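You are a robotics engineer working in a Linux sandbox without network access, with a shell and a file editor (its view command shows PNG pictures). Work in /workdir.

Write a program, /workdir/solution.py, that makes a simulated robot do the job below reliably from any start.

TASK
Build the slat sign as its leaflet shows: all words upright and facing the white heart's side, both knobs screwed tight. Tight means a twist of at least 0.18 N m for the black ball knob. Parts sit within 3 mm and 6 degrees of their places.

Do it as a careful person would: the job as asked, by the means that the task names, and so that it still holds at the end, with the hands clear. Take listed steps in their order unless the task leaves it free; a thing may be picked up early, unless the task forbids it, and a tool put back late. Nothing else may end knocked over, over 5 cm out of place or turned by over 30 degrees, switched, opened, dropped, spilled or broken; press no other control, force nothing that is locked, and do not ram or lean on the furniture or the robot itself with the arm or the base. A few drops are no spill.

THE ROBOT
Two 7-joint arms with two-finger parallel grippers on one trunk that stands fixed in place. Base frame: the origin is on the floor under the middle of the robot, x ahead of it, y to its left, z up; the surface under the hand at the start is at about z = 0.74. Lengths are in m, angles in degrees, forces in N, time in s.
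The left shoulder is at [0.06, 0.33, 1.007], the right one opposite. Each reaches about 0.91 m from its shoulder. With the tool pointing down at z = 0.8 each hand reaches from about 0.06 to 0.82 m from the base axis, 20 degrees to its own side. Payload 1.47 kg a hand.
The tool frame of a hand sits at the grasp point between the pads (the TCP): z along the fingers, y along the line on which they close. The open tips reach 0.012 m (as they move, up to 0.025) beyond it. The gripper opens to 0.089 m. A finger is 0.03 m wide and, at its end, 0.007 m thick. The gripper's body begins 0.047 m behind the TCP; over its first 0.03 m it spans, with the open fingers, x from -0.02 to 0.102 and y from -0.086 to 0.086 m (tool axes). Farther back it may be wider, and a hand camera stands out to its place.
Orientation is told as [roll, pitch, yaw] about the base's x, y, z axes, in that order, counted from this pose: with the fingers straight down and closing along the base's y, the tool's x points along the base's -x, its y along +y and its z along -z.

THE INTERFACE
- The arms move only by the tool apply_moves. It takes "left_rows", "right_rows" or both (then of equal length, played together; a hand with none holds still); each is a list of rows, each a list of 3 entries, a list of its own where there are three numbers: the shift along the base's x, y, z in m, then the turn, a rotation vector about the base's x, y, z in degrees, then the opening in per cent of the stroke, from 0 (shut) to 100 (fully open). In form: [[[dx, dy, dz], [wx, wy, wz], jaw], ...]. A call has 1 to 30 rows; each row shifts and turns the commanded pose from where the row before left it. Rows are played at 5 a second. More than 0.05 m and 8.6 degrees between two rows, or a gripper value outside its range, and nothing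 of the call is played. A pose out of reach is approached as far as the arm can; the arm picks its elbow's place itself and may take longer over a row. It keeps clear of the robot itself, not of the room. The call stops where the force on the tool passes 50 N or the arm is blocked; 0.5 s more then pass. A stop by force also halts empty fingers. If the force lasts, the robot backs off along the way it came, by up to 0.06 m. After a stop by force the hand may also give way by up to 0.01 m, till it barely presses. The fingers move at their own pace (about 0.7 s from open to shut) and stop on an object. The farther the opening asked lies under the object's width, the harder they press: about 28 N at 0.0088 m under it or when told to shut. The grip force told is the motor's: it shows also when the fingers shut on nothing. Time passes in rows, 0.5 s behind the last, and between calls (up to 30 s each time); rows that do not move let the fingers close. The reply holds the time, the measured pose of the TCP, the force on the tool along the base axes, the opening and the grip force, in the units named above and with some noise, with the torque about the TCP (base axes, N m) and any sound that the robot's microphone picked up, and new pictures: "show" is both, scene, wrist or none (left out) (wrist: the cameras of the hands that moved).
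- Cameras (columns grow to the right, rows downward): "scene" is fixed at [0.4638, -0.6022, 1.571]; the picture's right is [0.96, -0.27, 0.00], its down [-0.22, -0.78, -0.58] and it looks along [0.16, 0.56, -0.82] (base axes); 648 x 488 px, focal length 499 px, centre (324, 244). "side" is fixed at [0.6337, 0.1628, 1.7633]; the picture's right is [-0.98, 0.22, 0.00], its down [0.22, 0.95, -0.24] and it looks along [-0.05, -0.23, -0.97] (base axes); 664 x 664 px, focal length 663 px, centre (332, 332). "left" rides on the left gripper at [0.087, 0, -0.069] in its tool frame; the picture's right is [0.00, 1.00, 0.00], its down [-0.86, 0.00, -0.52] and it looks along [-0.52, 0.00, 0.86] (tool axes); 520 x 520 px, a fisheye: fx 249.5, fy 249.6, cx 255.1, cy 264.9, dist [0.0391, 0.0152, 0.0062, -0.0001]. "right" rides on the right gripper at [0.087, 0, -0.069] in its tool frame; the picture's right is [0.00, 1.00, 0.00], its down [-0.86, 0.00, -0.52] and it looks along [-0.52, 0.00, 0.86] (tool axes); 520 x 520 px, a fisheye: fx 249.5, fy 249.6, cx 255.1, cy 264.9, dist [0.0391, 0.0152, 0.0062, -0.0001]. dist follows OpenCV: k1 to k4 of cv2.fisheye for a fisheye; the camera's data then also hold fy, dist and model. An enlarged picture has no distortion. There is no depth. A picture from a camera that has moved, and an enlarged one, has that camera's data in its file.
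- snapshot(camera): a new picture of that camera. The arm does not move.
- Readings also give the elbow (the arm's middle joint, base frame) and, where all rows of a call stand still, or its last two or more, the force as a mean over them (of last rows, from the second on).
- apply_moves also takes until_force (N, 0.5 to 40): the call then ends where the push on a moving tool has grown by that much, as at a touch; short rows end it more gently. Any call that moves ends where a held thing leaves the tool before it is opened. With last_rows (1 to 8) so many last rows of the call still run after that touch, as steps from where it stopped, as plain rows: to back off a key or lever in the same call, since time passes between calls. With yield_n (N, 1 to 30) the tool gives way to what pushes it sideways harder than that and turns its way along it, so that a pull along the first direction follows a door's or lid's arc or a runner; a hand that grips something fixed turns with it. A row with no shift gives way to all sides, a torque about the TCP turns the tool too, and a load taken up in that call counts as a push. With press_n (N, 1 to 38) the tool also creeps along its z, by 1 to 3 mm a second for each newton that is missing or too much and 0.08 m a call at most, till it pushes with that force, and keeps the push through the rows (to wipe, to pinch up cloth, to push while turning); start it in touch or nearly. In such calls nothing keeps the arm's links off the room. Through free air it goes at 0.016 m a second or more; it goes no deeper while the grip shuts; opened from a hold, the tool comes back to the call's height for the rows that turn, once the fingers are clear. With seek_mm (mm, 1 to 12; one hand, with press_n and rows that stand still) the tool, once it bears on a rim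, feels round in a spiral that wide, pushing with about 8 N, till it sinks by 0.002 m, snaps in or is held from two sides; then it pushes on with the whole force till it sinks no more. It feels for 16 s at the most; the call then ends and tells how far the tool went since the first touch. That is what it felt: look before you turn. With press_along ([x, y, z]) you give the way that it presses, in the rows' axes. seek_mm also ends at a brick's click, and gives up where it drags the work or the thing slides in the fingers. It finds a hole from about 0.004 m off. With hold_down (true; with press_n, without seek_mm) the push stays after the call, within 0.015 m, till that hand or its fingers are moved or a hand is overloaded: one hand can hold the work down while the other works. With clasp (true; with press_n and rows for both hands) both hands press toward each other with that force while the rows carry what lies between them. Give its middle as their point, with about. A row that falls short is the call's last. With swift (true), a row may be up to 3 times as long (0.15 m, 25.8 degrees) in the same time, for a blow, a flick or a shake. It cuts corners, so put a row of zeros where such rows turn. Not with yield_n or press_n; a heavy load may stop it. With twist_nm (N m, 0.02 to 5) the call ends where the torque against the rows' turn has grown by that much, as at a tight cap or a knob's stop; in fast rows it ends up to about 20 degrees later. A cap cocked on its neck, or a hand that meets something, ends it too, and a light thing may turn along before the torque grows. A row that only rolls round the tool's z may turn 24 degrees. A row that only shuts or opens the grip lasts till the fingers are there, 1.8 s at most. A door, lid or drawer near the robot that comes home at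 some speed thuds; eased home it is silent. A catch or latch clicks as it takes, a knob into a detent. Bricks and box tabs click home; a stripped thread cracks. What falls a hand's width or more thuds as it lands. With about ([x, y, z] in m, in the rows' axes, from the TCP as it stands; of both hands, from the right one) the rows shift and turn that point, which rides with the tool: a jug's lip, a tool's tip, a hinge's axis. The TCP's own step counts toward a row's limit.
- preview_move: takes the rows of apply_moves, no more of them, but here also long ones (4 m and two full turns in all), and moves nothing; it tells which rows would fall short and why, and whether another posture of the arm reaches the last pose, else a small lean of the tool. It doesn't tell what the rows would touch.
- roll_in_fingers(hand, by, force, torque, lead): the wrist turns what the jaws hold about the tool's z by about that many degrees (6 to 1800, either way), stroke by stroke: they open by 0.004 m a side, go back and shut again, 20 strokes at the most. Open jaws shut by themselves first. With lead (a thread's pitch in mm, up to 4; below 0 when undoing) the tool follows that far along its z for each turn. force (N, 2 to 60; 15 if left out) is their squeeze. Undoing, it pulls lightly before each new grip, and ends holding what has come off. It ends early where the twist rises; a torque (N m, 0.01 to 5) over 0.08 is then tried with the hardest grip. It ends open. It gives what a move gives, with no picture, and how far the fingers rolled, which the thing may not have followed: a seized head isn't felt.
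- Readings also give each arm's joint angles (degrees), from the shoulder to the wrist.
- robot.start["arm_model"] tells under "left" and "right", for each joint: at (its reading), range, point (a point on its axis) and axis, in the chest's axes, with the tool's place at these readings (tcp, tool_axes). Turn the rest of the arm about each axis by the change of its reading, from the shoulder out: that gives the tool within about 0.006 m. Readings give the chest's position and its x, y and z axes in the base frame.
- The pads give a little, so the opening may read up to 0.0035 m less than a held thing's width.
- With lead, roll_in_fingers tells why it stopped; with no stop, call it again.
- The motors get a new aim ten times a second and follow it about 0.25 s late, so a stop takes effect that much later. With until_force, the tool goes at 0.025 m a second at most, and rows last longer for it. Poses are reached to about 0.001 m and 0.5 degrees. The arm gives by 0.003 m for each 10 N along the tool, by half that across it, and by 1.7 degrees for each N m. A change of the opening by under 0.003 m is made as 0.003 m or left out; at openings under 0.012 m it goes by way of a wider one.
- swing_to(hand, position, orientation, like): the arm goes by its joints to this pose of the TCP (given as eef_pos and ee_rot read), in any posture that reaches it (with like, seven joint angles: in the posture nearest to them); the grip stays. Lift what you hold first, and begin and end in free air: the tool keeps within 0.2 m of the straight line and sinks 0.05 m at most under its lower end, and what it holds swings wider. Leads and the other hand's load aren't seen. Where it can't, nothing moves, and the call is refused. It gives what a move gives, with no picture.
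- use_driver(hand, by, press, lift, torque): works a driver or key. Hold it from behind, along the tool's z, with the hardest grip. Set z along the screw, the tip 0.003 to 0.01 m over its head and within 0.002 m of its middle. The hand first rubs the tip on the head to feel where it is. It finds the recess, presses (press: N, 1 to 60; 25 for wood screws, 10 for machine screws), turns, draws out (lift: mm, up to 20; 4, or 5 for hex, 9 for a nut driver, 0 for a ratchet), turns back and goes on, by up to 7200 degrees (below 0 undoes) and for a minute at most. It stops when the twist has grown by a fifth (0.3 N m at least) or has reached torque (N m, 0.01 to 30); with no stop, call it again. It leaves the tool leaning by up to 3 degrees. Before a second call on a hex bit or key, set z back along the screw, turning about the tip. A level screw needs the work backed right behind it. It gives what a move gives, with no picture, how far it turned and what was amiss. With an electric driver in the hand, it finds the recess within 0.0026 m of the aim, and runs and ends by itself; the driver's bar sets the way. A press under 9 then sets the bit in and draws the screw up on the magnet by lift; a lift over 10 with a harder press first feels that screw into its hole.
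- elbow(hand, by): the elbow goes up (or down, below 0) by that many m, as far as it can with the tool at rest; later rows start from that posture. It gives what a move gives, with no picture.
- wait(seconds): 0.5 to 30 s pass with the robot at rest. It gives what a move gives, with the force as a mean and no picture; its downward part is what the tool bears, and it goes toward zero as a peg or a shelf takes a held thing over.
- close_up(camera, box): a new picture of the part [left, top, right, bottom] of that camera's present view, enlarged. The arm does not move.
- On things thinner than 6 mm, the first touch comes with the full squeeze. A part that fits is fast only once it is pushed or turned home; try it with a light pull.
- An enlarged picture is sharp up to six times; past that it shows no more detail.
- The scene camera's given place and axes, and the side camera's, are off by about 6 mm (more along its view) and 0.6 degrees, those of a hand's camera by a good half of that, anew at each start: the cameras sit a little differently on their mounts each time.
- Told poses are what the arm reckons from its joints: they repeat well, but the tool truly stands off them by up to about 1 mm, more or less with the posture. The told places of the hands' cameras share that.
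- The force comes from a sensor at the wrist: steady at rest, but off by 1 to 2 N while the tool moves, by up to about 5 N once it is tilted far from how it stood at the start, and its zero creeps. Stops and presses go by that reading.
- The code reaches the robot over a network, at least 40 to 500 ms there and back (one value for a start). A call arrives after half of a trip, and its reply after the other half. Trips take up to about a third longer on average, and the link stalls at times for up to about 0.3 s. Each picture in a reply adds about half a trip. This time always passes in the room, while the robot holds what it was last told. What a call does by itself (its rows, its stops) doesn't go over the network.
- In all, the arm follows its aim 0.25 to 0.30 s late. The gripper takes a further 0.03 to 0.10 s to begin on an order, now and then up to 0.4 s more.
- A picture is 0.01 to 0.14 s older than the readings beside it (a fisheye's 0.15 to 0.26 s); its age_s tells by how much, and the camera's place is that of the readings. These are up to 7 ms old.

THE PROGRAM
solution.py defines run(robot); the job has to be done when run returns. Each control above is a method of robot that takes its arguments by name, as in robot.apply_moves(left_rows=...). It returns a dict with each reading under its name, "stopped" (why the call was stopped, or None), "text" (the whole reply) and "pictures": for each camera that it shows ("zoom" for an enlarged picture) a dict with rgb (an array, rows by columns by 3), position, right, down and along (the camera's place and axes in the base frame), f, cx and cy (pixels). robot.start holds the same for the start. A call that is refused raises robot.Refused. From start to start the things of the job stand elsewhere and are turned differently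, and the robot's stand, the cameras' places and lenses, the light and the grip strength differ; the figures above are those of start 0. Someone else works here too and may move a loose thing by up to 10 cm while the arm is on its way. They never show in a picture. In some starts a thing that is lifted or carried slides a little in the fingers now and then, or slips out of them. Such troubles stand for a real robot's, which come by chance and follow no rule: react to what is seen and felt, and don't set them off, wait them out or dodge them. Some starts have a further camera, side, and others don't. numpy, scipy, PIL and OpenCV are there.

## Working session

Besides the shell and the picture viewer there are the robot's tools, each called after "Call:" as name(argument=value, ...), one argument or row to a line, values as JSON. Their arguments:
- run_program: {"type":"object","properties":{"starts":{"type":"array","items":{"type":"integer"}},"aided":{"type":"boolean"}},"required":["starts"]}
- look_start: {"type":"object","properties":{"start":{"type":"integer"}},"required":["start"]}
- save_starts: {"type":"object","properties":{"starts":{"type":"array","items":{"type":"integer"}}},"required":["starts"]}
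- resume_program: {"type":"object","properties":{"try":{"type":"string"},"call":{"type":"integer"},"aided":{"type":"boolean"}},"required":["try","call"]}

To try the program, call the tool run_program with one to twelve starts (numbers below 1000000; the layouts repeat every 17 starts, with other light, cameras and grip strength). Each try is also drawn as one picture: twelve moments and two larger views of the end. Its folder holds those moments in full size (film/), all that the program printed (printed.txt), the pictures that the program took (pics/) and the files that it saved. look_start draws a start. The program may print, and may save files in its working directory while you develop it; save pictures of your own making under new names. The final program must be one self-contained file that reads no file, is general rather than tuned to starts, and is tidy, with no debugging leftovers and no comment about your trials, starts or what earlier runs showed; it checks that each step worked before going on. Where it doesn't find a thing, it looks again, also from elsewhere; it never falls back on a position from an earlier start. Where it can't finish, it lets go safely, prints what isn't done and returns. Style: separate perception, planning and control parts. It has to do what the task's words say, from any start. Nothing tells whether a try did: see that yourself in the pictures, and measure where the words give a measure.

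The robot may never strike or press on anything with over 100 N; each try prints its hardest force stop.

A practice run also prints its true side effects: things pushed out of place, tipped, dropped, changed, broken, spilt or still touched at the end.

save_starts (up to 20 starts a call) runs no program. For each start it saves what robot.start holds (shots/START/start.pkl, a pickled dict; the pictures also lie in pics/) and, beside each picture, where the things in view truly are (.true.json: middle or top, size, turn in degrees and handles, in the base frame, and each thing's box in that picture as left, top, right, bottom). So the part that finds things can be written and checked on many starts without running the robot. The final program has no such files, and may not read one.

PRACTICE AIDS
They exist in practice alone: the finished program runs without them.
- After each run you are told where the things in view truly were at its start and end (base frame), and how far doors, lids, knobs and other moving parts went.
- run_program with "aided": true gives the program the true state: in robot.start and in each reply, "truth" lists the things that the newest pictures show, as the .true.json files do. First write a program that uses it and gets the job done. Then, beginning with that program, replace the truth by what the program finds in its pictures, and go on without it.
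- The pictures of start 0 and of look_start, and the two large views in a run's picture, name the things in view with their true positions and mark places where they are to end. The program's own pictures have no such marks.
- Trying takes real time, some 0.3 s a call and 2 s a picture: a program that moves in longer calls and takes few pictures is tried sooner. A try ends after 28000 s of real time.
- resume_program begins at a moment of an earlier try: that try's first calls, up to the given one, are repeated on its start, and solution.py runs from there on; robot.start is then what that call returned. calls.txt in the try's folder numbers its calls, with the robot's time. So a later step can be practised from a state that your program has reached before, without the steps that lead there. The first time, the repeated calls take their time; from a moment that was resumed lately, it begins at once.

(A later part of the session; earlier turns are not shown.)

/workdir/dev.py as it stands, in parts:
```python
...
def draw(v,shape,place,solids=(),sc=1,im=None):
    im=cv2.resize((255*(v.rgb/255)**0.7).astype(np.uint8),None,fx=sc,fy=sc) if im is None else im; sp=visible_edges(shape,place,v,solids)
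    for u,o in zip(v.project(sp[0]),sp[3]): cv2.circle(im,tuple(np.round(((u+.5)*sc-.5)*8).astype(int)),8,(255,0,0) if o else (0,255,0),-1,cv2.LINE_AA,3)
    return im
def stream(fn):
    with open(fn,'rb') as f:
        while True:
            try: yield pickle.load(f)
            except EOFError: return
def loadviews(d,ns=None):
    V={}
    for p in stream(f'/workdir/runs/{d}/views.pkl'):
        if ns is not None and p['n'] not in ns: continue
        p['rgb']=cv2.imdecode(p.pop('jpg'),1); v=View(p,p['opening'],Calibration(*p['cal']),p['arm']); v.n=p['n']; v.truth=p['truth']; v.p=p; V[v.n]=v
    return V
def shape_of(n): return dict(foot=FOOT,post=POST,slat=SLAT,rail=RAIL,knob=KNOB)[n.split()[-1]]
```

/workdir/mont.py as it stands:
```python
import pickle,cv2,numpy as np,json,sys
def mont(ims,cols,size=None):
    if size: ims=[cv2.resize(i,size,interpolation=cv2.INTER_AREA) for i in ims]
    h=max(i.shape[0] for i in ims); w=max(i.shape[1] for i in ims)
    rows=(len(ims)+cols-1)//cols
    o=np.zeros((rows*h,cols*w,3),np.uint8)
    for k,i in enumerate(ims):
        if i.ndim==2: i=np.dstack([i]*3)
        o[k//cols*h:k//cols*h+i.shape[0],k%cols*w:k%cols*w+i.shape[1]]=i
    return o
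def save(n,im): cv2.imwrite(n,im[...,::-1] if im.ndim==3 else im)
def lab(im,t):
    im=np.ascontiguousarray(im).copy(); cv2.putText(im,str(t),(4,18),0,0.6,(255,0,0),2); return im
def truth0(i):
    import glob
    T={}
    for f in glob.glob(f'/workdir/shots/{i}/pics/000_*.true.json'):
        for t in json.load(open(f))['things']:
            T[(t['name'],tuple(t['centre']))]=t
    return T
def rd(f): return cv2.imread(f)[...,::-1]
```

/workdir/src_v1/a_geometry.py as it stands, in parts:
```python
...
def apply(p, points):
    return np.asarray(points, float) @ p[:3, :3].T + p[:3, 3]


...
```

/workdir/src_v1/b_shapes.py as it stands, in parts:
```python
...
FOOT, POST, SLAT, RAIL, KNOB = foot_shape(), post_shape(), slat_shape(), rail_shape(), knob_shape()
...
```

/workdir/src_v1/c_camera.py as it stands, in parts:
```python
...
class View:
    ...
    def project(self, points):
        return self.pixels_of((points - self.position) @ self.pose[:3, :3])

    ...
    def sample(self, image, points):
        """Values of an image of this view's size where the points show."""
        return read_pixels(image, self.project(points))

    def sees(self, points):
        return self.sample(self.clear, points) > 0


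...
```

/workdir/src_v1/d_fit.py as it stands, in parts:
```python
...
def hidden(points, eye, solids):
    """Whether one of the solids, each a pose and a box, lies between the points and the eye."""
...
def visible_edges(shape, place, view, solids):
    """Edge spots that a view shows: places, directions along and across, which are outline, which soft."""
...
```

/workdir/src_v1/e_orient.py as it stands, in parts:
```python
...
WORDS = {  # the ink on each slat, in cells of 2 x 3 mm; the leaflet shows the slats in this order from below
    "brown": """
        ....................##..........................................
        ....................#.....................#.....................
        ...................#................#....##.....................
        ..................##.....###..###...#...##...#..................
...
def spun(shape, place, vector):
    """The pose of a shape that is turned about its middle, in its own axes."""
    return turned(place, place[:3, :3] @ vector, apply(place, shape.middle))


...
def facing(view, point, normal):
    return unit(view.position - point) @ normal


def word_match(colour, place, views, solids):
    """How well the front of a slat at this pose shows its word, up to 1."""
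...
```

View /workdir/v/a.png

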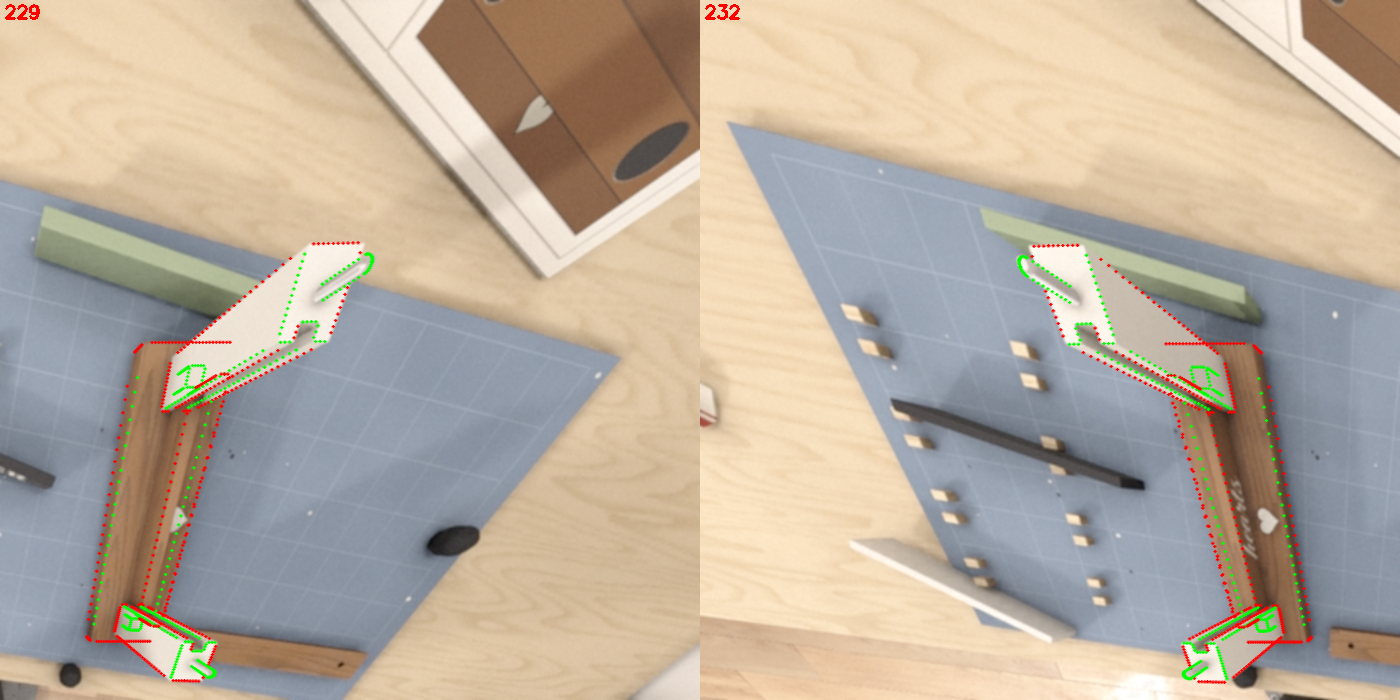

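```bash
cd /workdir && nproc && cat > t25.py <<'EOF'
from dev import *
from multiprocessing import Pool
def wm2(colour, place, views, solids):
    ink = np.array([[cell == "#" for cell in row] for row in WORDS[colour].split()], np.float32)
    ink = cv2.resize(-ink if colour == "white" else ink, (128, 24))
    x, z = np.meshgrid(np.linspace(-0.0635, 0.0635, 128), np.linspace(0.0115, -0.0115, 24))
    def strokes(image): return cv2.GaussianBlur(image,(0,0),0.7)-cv2.blur(image,(25,1))
    best = 0.0
    for view, dx, dz in itertools.product(views,(0,-.001,.001),(0,-.0015,.0015)):
        points = apply(place, np.dstack([x+dx, np.full_like(x, -SLAT.size[1] / 2), z+dz])).reshape(-1, 3)
        seen = view.sees(points) & ~hidden(points, view.position, solids)
        if facing(view, place[:3, 3], -place[:3, 1]) > 0.15 and seen.mean() > 0.4:
            shown = strokes(view.sample(view.rgb, points)[:, 2].reshape(24, 128).astype(float))
            shown, wanted = shown.ravel()[seen], strokes(ink).ravel()[seen]
            best = max(best, np.cov(shown, wanted)[0, 1] / (np.hypot(shown.std(), 1.5) * wanted.std() + 1e-6))
    return best
def one(d):
    d=d.split('/')[-1]; out=[]
    F=list(stream(f'runs/{d}/fits.pkl')); allv=[p['n'] for p in stream(f'runs/{d}/views.pkl')]; fn=sorted({f[0] for f in F})
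    jobs=[(f,[k for k in allv if max([m for m in fn if m<f[0]]+[0])<k<=f[0]][-2:]) for f in F if f[1] in('exam','seat') and 'slat' in f[2]]
    V=loadviews(d,{k for _,ks in jobs for k in ks})
    for f,ks in jobs:
        vs=[V[k] for k in ks]; col=f[2].split()[0]
        sol=[(g[4],POST.boxes[0]) for g in F if g[0]==f[0] and 'post' in g[2]]
        tries=[spun(SLAT,f[4],t) for t in 180*np.eye(4,3)[::-1]]
        a=[word_match(col,p,vs,sol) for p in tries]; b=[wm2(col,p,vs,sol) for p in tries]
        false=f[1]=='seat' and col=='brown' and f[4][2,3]>0.8
        out.append((f[1]+('F' if false else ''),col,d,f[0],a[0],max(a[1:]),b[0],max(b[1:])))
    return out
if __name__=='__main__':
    R=sum(Pool(4).map(one,sorted(glob.glob('runs/013*'))),[])
    for w in('exam','seat','seatF'):
        for c in WORDS:
            r=np.array([x[4:] for x in R if x[0]==w and x[1]==c])
            if len(r): print(w,c,len(r),'old true',np.sort(r[:,0])[:4].round(2),'false',np.sort(r[:,1])[-2:].round(2),'| new true',np.sort(r[:,2])[:4].round(2),r[:,2].max().round(2),'false',np.sort(r[:,3])[-3:].round(2))
EOF
time python3 t25.py
```

```text
2
exam brown 13 old true [0.   0.83 0.84 0.84] false [0.3  0.89] | new true [0.04 0.77 0.78 0.8 ] 0.86 false [0.12 0.15 0.84]
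exam green 14 old true [0.85 0.87 0.89 0.9 ] false [0.26 0.27] | new true [0.89 0.9  0.91 0.91] 0.93 false [0.3  0.31 0.31]
exam white 13 old true [0.77 0.77 0.8  0.8 ] false [0.3 0.3] | new true [0.78 0.78 0.8  0.81] 0.85 false [0.22 0.22 0.22]
exam black 14 old true [0.   0.84 0.86 0.86] false [0.16 0.17] | new true [0.   0.87 0.87 0.88] 0.93 false [0.22 0.22 0.23]
seat brown 12 old true [0.52 0.64 0.68 0.76] false [0.37 0.39] | new true [0.69 0.8  0.81 0.82] 0.85 false [0.2  0.23 0.28]
seat green 12 old true [0.76 0.8  0.81 0.81] false [0.29 0.33] | new true [0.88 0.9  0.9  0.9 ] 0.94 false [0.32 0.34 0.34]
seat white 12 old true [0.47 0.56 0.6  0.61] false [0.18 0.19] | new true [0.79 0.8  0.81 0.82] 0.85 false [0.24 0.25 0.25]
seat black 12 old true [0.72 0.77 0.77 0.78] false [0.16 0.17] | new true [0.88 0.89 0.89 0.91] 0.94 false [0.23 0.23 0.24]
seatF brown 11 old true [0.3  0.32 0.32 0.37] false [0.16 0.17] | new true [0.   0.   0.01 0.01] 0.12 false [0.07 0.07 0.07]
real	0m4.285s
user	0m7.552s
sys	0m0.529s
```

```bash
cd /workdir && for k in slat rail post; do grep -A1 "  held #.*$k" runs/013*/out.txt | grep -v '^--' | sed -E 's/runs\/013_start//; s/\/out.txt.//' | paste - - | sed -E 's/\[[^]]*\] y[-0-9.]+ //; s/ch [0-9.]+mm [0-9.]+deg//; s/yaw [-0-9.]+//; s/[0-9]+ +in hand//; s/held//' | tr -s ' \t' ' ' | cut -c1-130; done
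```

```text
10 #172 brown slat T0.7 o0.89 d0.75 f1.00 | err [ 0.1 0.1 -1.1] tilt 0 [ 0. 0.5 -0.4][ 0.4 -0.5 -0. ] [46.0, 30.0]
10 #216 green slat T0.5 o0.86 d0.84 f1.00 | err [-0. -0.3 -0.2] tilt 0 [-0.4 0.4 -0.5][-0.6 0. -0.1] [46.0, 46.0]
10 #255 white slat T0.8 o0.89 d0.84 f0.89 | err [0.3 0.1 0.3] tilt 0 [-0.6 0.9 0.9][0.8 0.2 0.1] [41.0, 23.0]
10 #293 black slat T0.3 o0.93 d0.92 f1.00 | err [ 0.4 0.1 -1.1] tilt 0 [-0.4 0.5 -2.1][-0.2 -0.1 0. ] [53.0, 53.0]
11 #153 brown slat T0.4 o0.71 d0.51 f1.00 | err [ 0.7 -0.4 0.1] tilt 0 [-0.1 0.9 -0.2][-0.4 -0.3 0.9] [16.0, 4.0]
11 #243 green slat T0.2 o0.79 d0.81 f0.99 | err [ 0.7 0.1 -1.5] tilt 1 [-0.1 0.3 -1.1][-0. 0.2 0.2] [37.0, 35.0]
11 #282 white slat T1.0 o0.77 d0.81 f0.89 | err [-0.7 0. 1.1] tilt 0 [0.9 0.2 0.7][0. 1. 0.3] [24.0, 22.0]
11 #320 black slat T0.6 o0.76 d0.75 f0.96 | err [ 1.4 1. -2. ] tilt 0 [-0.2 -0.3 -2.3][ 0.2 -0.6 0.2] [34.0, 34.0]
13 #233 brown slat T1.0 o0.85 d0.75 f1.00 | err [-0.3 -0.5 -1.5] tilt 0 [ 0. -0.5 -0.4][ 0.2 1.1 -0. ] [24.0, 23.0]
13 #323 green slat T0.4 o0.86 d0.82 f1.00 | err [-0. 0.3 -0.5] tilt 0 [-0.1 -0.7 1.7][-0.3 -0.4 0. ] [41.0, 41.0]
13 #361 white slat T3.9 o0.77 d0.72 f0.90 | err [ 4.2 -0.6 0.9] tilt 3 [ 4.2 -0.8 -1.2][0.4 4. 0.5] [22.0, 21.0]
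13 #400 white slat T1.2 o0.80 d0.68 f0.92 | err [ 7.1 -1.9 2.2] tilt 1 [ 2.7 -0.2 0.1][0.3 1.6 0.4] [26.0, 18.0]
13 #508 white slat T1.2 o0.90 d0.86 f0.82 | err [0.5 0.8 0.1] tilt 1 [ 0.6 -0.6 -5.6][-0.2 -1.2 0. ] [49.0, 26.0]
13 #537 black slat T89.9 o0.92 d0.84 f0.79 | err [-1.5 0.6 -1.5] tilt 90 [-0.1 0.8 2. ][-0.1 0.1 -0. ] [48.0, -1.0]
13 #624 black slat T0.8 o0.91 d0.92 f1.00 | err [ 0.4 0.7 -0.1] tilt 1 [ 0.2 -0.5 -5.7][ 0. -0.8 0.1] [51.0, 51.0]
15 #342 brown slat T2.6 o0.81 d0.74 f1.00 | err [ 0.4 -1. -2.2] tilt 0 [-0.7 0.1 -2. ][-1. -2.6 0.4] [24.0, -13.0]
15 #383 green slat T0.2 o0.82 d0.81 f1.00 | err [0.7 0.2 0.1] tilt 0 [0.3 0.5 0.5][0.2 0.1 0. ] [39.0, 39.0]
15 #422 white slat T1.6 o0.86 d0.82 f0.82 | err [ 1.3 -0.2 0.3] tilt 1 [-0.2 -0.2 0.3][ 1.4 -0.8 0.1] [44.0, -14.0]
15 #462 black slat T0.3 o0.90 d0.86 f1.00 | err [ 0.4 0.9 -1.2] tilt 0 [ 0.6 0.3 -0.8][ 0. -0. 0.] [50.0, 50.0]
16 #144 brown slat T0.6 o0.81 d0.80 f1.00 | err [ 0.6 0.8 -0.8] tilt 0 [-0.1 -0.5 -0.8][0.5 0.5 0.2] [25.0, -2.0]
16 #175 brown slat T1.3 o0.78 d0.66 f1.00 | err [ 0.5 -0.4 -1.6] tilt 0 [ 0. 0.2 -1.4][-1.1 -0.7 0.4] [21.0, 7.0]
16 #216 green slat T1.4 o0.77 d0.78 f1.00 | err [ 0.3 -0.2 -1.7] tilt 0 [ 0.2 -0.4 -1.9][-0.4 -1.3 -0. ] [36.0, -10.0]
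16 #256 white slat T2.4 o0.74 d0.74 f0.91 | err [-1.3 1.6 -0.3] tilt 0 [ 0.8 0.8 -0.1][ 2.1 1.2 -0.1] [32.0, 9.0]
16 #295 black slat T1.3 o0.76 d0.74 f1.00 | err [ 0.7 0.7 -1. ] tilt 1 [ 0. 0.4 -0.5][-1.2 -0.2 0.3] [21.0, 9.0]
3 #171 brown slat T0.7 o0.70 d0.68 f0.97 | err [-1.2 -0.1 2.9] tilt 1 [-0.4 -0.6 -1.1][ 0.2 -0.7 0.1] [16.0, -1.0]
3 #201 green slat T89.7 o0.94 d0.92 f0.86 | err [ 1. -0.8 -1.9] tilt 90 [-0.7 -0. -0. ][-1.4 0.3 -0.1] [57.0, 57.0]
3 #224 green slat T3.7 o0.61 d0.51 f0.99 | err [ 1.7 -2.7 1.8] tilt 1 [-2.5 0.6 -3. ][-0.5 -3.6 0.4] [10.0, 13.0]
3 #257 green slat T0.3 o0.85 d0.84 f1.00 | err [ 1.1 -0.7 -1. ] tilt 0 [-0.6 0.3 -0.5][-0.4 -0.1 0. ] [43.0, 43.0]
3 #297 white slat T0.1 o0.73 d0.75 f0.80 | err [-0.8 0.5 0.3] tilt 0 [-0.9 -0.6 -0.3][0.1 0.1 0.1] [20.0, 14.0]
3 #335 black slat T0.5 o0.72 d0.77 f0.97 | err [-1.2 -0.5 -0.2] tilt 1 [ 0.2 -0.6 -1.1][0.3 0.2 0.2] [21.0, 21.0]
4 #218 brown slat T2.0 o0.74 d0.68 f1.00 | err [ 1.2 -0.7 2.7] tilt 1 [-0. -0.5 3.3][-0.1 -1.9 0.1] [30.0, 10.0]
4 #270 green slat T0.5 o0.83 d0.80 f1.00 | err [-0. 0.1 -0. ] tilt 0 [ 0.3 -0.3 1.4][-0.2 -0.3 -0. ] [42.0, 42.0]
4 #309 white slat T0.7 o0.84 d0.87 f0.84 | err [1.1 0.1 0.8] tilt 0 [ 0.3 -0.3 1.5][ 0.4 0.6 -0. ] [41.0, 4.0]
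4 #349 black slat T0.7 o0.83 d0.90 f0.98 | err [0.4 0. 0.2] tilt 0 [-0.1 -0.6 0.3][0.2 0.4 0.2] [27.0, 27.0]
5 #149 brown slat T1.7 o0.84 d0.80 f1.00 | err [-1.2 -0.1 0.5] tilt 0 [-0.2 0.8 2.4][1. 1.4 0.2] [37.0, 10.0]
5 #196 green slat T1.0 o0.71 d0.69 f1.00 | err [-0.1 -0.2 -0.8] tilt 0 [-0.1 -0.3 -0.2][1. 0.2 0.4] [26.0, 27.0]
5 #235 white slat T0.9 o0.74 d0.73 f0.94 | err [-0.6 -0. 1.2] tilt 0 [0.5 0.6 1.2][-0.4 1. 0.2] [19.0, 19.0]
5 #274 black slat T0.3 o0.74 d0.76 f1.00 | err [-0.7 0. -1.1] tilt 0 [-0.1 0.3 0.1][-0.1 0.4 -0.1] [32.0, 32.0]
6 #177 brown slat T1.2 o0.88 d0.83 f1.00 | err [-0.9 -0.3 0.6] tilt 0 [ 0.1 -0.8 1.4][-0.9 -0.8 -0. ] [40.0, 8.0]
6 #216 green slat T0.9 o0.90 d0.90 f1.00 | err [1.3 0.7 0.3] tilt 0 [0.3 0.7 0.5][ 0.9 -0.2 -0. ] [39.0, 39.0]
6 #255 white slat T0.3 o0.89 d0.85 f0.83 | err [-0.4 -0.1 -0.1] tilt 0 [-0.2 -0.5 0.5][ 0.2 -0.1 0.1] [35.0, 44.0]
6 #294 black slat T0.9 o0.71 d0.70 f0.93 | err [ 1.1 -1.1 0.2] tilt 0 [0.5 0.6 0.7][-0.2 1. 0.1] [19.0, 20.0]
7 #172 brown slat T4.0 o0.80 d0.61 f1.00 | err [-0.3 1.3 -5.5] tilt 0 [-2.6 0.6 -3.8][-0.3 -4. 0.3] [21.0, 8.0]
7 #211 green slat T0.4 o0.87 d0.86 f1.00 | err [-0.9 -0.2 -1.8] tilt 0 [-0. -0.6 -1.1][0.1 0.3 0. ] [47.0, 45.0]
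7 #249 white slat T1.4 o0.83 d0.70 f0.87 | err [-0.9 1.3 -2.2] tilt 0 [-0.6 -0.6 -0.7][0.4 1.4 0.1] [40.0, 6.0]
7 #302 black slat T0.3 o0.83 d0.83 f1.00 | err [-1.1 -0.2 -1.5] tilt 1 [-0.2 -0.7 0.1][0.2 0.2 0.1] [43.0, 41.0]
8 #208 brown slat T0.3 o0.74 d0.71 f0.99 | err [-0.6 1.2 -0.4] tilt 0 [ 0.1 0.4 -2.3][-0.1 0.5 0. ] [32.0, 2.0]
8 #253 green slat T0.6 o0.75 d0.71 f0.99 | err [-0. -0.1 -1. ] tilt 0 [-0.5 0.7 -0.1][ 0.4 -0.4 -0. ] [12.0, 33.0]
8 #294 white slat T4.6 o0.82 d0.76 f0.94 | err [ 0.5 2.3 -3.8] tilt 0 [ 1.4 -0.4 -2.3][-4.3 -1.5 -0. ] [38.0, 20.0]
8 #334 black slat T0.3 o0.73 d0.74 f0.99 | err [-0.1 -0. -0.4] tilt 0 [ 0.2 0.2 -0.3][-0.2 0.1 -0.1] [27.0, 32.0]
9 #149 brown slat T0.2 o0.77 d0.72 f1.00 | err [ 0.2 -0.2 -1.7] tilt 0 [-0.5 0.5 -0.5][-0.2 -0.1 -0.1] [33.0, 9.0]
9 #187 green slat T1.0 o0.64 d0.67 f1.00 | err [ 0.2 0.1 -0.7] tilt 0 [-0.2 0.4 0.2][-1. 0. -0.] [20.0, 20.0]
9 #226 white slat T1.2 o0.80 d0.70 f0.86 | err [0.9 0.1 0.2] tilt 0 [-0.3 -1.1 0.2][-1.3 0.2 0.1] [26.0, 26.0]
9 #266 black slat T0.4 o0.88 d0.88 f1.00 | err [-0.7 0.2 -1.1] tilt 1 [-0.2 0.8 -0.3][-0.3 0. 0.2] [47.0, 47.0]
10 #333 rail T3.9 o0.88 d0.80 f0.98 | err [-0.4 -0.7 -0.5] tilt 1 [-1.2 0.7 0.3][ 3.7 -0.2 0. ] [86.0, 88.0]
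11 #360 rail T0.4 o0.82 d0.82 f0.98 | err [1.4 0.2 0.3] tilt 0 [-0.1 0.3 0.3][-0. -0.4 0. ] [53.0, 38.0]
13 #721 rail T0.6 o0.88 d0.88 f0.99 | err [ 0.2 -0.4 0.1] tilt 0 [ 0.4 -0.6 -2.2][-0.4 0.3 -0. ] [92.0, 92.0]
15 #501 rail T0.5 o0.89 d0.88 f0.99 | err [ 1.5 0.4 -0.2] tilt 0 [-0.6 0.5 -4.2][-0.3 -0.3 -0.1] [57.0, 93.0]
16 #335 rail T0.2 o0.89 d0.77 f0.99 | err [ 0.1 0.2 -0.8] tilt 0 [-0.5 0.5 0.6][ 0. -0. 0.1] [76.0, 76.0]
3 #374 rail T0.6 o0.86 d0.87 f0.98 | err [ 0.9 -0.4 0.1] tilt 0 [-0.1 -0.5 -4.6][ 0.6 0.4 -0. ] [72.0, 74.0]
4 #388 rail T0.6 o0.90 d0.85 f0.98 | err [ 0. -0.2 -0.6] tilt 0 [ 0.5 -0.4 -0.2][0.1 0.4 0. ] [86.0, 86.0]
5 #313 rail T1.0 o0.78 d0.84 f0.97 | err [-0.1 -0.4 -1. ] tilt 0 [-0.7 0.7 -0.1][ 0.9 -0.4 0.3] [75.0, 79.0]
6 #332 rail T1.7 o0.52 d0.34 f0.67 | err [ 0.8 -97.6 -2.7] tilt 0 [-0.1 -0.1 -2.3][ 0.5 -1.8 -0.2] [-20.0, -26.0]
6 #400 rail T0.6 o0.84 d0.86 f0.98 | err [-0.1 -0.4 -0. ] tilt 0 [-0.2 0.6 0.5][ 0.5 -0.3 0.1] [87.0, 87.0]
7 #341 rail T0.2 o0.93 d0.85 f0.98 | err [ 0.4 0.9 -0.1] tilt 0 [ 0.2 -0.6 0.2][-0.3 0.1 0.1] [99.0, 99.0]
8 #374 rail T1.0 o0.85 d0.82 f0.98 | err [-0.6 -0.4 -0.4] tilt 0 [-0.6 0.6 0. ][-0.9 -0.4 0.1] [81.0, 81.0]
9 #305 rail T1.2 o0.89 d0.82 f0.98 | err [ 0.5 -0.2 -0.8] tilt 0 [ 0.4 -1. 0. ][-1. 0.5 0.1] [82.0, 82.0]
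10 #63 first post T0.4 o0.73 d0.64 f0.85 | err [ 0.9 -1. -2.1] tilt 0 [ 0.1 -0.5 0.5][-0.1 0.4 -0.2] [57.0, 55.0]
10 #95 first post T1.6 o0.91 d0.64 f0.94 | err [-0.2 -2.5 -2.4] tilt 1 [ 1.9 -0.3 -4.5][ 0. -1.7 0.3] [76.0, 76.0]
10 #133 second post T1.4 o0.91 d0.69 f0.83 | err [-0.5 0.9 -3. ] tilt 1 [ 1.8 -0.1 -3. ][ 0.2 -1.3 0.3] [70.0, 70.0]
11 #72 first post T0.5 o0.95 d0.69 f0.90 | err [ 0.2 -0.3 -1.7] tilt 0 [-0.2 0.4 -0.7][ 0.5 -0.2 -0.1] [64.0, 64.0]
11 #113 second post T0.7 o0.93 d0.73 f0.93 | err [ 0.2 -0.6 -1.3] tilt 1 [ 1.2 0.4 -2.6][-0. -0.8 -0. ] [60.0, 83.0]
13 #152 first post T1.1 o0.95 d0.69 f0.86 | err [-0.3 0.5 -2.8] tilt 1 [ 1.7 -0.3 -3. ][ 0.1 -1.2 -0.1] [55.0, 69.0]
13 #191 second post T1.1 o0.87 d0.67 f0.89 | err [-0.3 -0.5 3.7] tilt 2 [ 1.9 0.8 -0.1][-0.2 -1. 1.7] [71.0, 73.0]
15 #195 first post T0.1 o0.93 d0.74 f0.96 | err [ 0.9 0.7 -0.8] tilt 0 [0.6 0.3 0. ][-0.1 -0. 0.4] [75.0, 55.0]
15 #233 second post T4.1 o0.74 d0.56 f0.64 | err [ 1.5 0.2 15. ] tilt 2 [ 4.2 0.3 -5.7][ 0.4 -4.2 -1.3] [-7.0, 36.0]
15 #301 second post T0.1 o0.93 d0.59 f0.64 | err [-0.3 0.1 -1.1] tilt 0 [ 0.3 -0.4 0. ][ 0. -0.2 0.7] [44.0, 44.0]
16 #71 first post T0.4 o0.95 d0.67 f0.96 | err [-0.2 -0.8 -2.3] tilt 0 [-0.2 0. -0.5][ 0.1 -0.2 -0.5] [72.0, 72.0]
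16 #110 second post T0.1 o0.93 d0.65 f0.99 | err [ 0.2 -0.3 -1.3] tilt 0 [ 0.8 0.2 -0.5][-0.1 -0.1 -0.1] [72.0, 72.0]
3 #93 first post T0.2 o0.93 d0.72 f0.91 | err [ 0.1 -1.2 -1.2] tilt 0 [-0.1 0.8 -0.1][ 0.1 -0.2 0.3] [88.0, 90.0]
3 #131 second post T0.3 o0.78 d0.77 f0.94 | err [ 0.8 -0.1 -0.6] tilt 0 [-0.2 -0.1 0.2][-0.2 0.2 -0.2] [75.0, 63.0]
4 #109 first post T0.7 o0.84 d0.59 f1.00 | err [-0.2 -0.5 -2. ] tilt 0 [1.6 0.1 0.2][-0.1 -0.7 0.2] [61.0, 61.0]
4 #140 first post T0.2 o0.94 d0.60 f1.00 | err [ 0.2 -0.3 -1.3] tilt 0 [-0.1 0.4 -0.2][ 0.1 0.2 -0.2] [68.0, 68.0]
4 #178 second post T0.2 o0.92 d0.59 f0.93 | err [-0.8 -0.4 -1.8] tilt 0 [ 1.3 0.3 -0.5][-0. -0.1 0.3] [61.0, 61.0]
5 #71 first post T0.2 o0.91 d0.68 f0.89 | err [ 0.7 -0.3 -2.4] tilt 0 [-0.7 -0. -1. ][ 0.2 -0.3 0.2] [77.0, 77.0]
5 #110 second post T0.7 o0.92 d0.75 f0.97 | err [ 0.6 -0.8 -2.3] tilt 0 [ 0.3 0.5 -0.4][0.1 0.5 0.1] [74.0, 74.0]
6 #73 first post T0.4 o0.93 d0.66 f0.95 | err [ 0.8 -1.1 -2.5] tilt 0 [-0.2 0.3 -0.7][ 0.5 -0.1 0.2] [65.0, 65.0]
6 #102 second post T4.2 o0.91 d0.78 f0.81 | err [ 0.4 -0.8 -1.4] tilt 5 [ 0.5 -1.7 -1.4][-4.1 -0.1 0.2] [70.0, 78.0]
6 #135 second post T0.4 o0.86 d0.68 f0.68 | err [-0.8 -0.5 -1.1] tilt 0 [-0.7 -0. 0.4][0.4 0.2 0.7] [70.0, 76.0]
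7 #63 first post T0.5 o0.70 d0.69 f0.62 | err [ 0.9 -0.6 -0.7] tilt 0 [0.6 0. 0.7][-0.1 -0.5 -0.4] [67.0, 67.0]
7 #94 first post T0.1 o0.95 d0.61 f0.94 | err [ 0.7 0. -1.2] tilt 0 [-0.3 -0.4 -0.3][-0.1 -0.1 -0.3] [77.0, 77.0]
7 #132 second post T0.3 o0.84 d0.63 f0.80 | err [-1.7 0.9 -1.8] tilt 0 [ 0.4 -0.5 -0.5][ 0.2 -0.2 1.7] [57.0, 55.0]
8 #128 first post T0.3 o0.95 d0.66 f0.96 | err [ 0.4 -0.9 -1.7] tilt 0 [-1.3 0. -0.9][ 0.2 -0.1 0.1] [76.0, 76.0]
8 #167 second post T0.3 o0.82 d0.67 f0.84 | err [-0.7 0.5 -1.4] tilt 0 [-0. 0.1 0.5][0.3 0. 0.1] [60.0, 60.0]
9 #72 first post T0.8 o0.91 d0.62 f0.95 | err [ 0.9 -0.3 -1.2] tilt 1 [-0.2 0.2 -0.4][ 0.4 -0.3 0.1] [67.0, 67.0]
9 #110 second post T0.5 o0.86 d0.61 f0.65 | err [-0.7 -0.1 -1.2] tilt 0 [-0.9 -0.2 -0.2][0.4 0.2 0.8] [54.0, 63.0]
```

```bash
cd /workdir && cat > vh.py <<'EOF'
from dev import *
# vh.py run:n ... : held views with prior (blue) and fit (red)
ims=[]
for a in sys.argv[1:]:
    d,n=a.split(':'); n=int(n); v=loadviews(d,[n])[n]; f=[f for f in stream(f'runs/{d}/fits.pkl') if f[0]==n][-1]
    sc=780/v.rgb.shape[0]; im=draw(v,shape_of(f[2]),f[4],sc=sc)
    for u in v.project(visible_edges(shape_of(f[2]),f[3],v,())[0]): cv2.circle(im,tuple(np.round(((u+.5)*sc-.5)).astype(int)),1,(0,0,255),-1)
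    ims.append(lab(im,a))
save('v/a.png',mont(ims,2))
EOF
python3 vh.py 013_start13:361 013_start13:400 013_start7:172 013_start15:233
```

```text
(no output)
```

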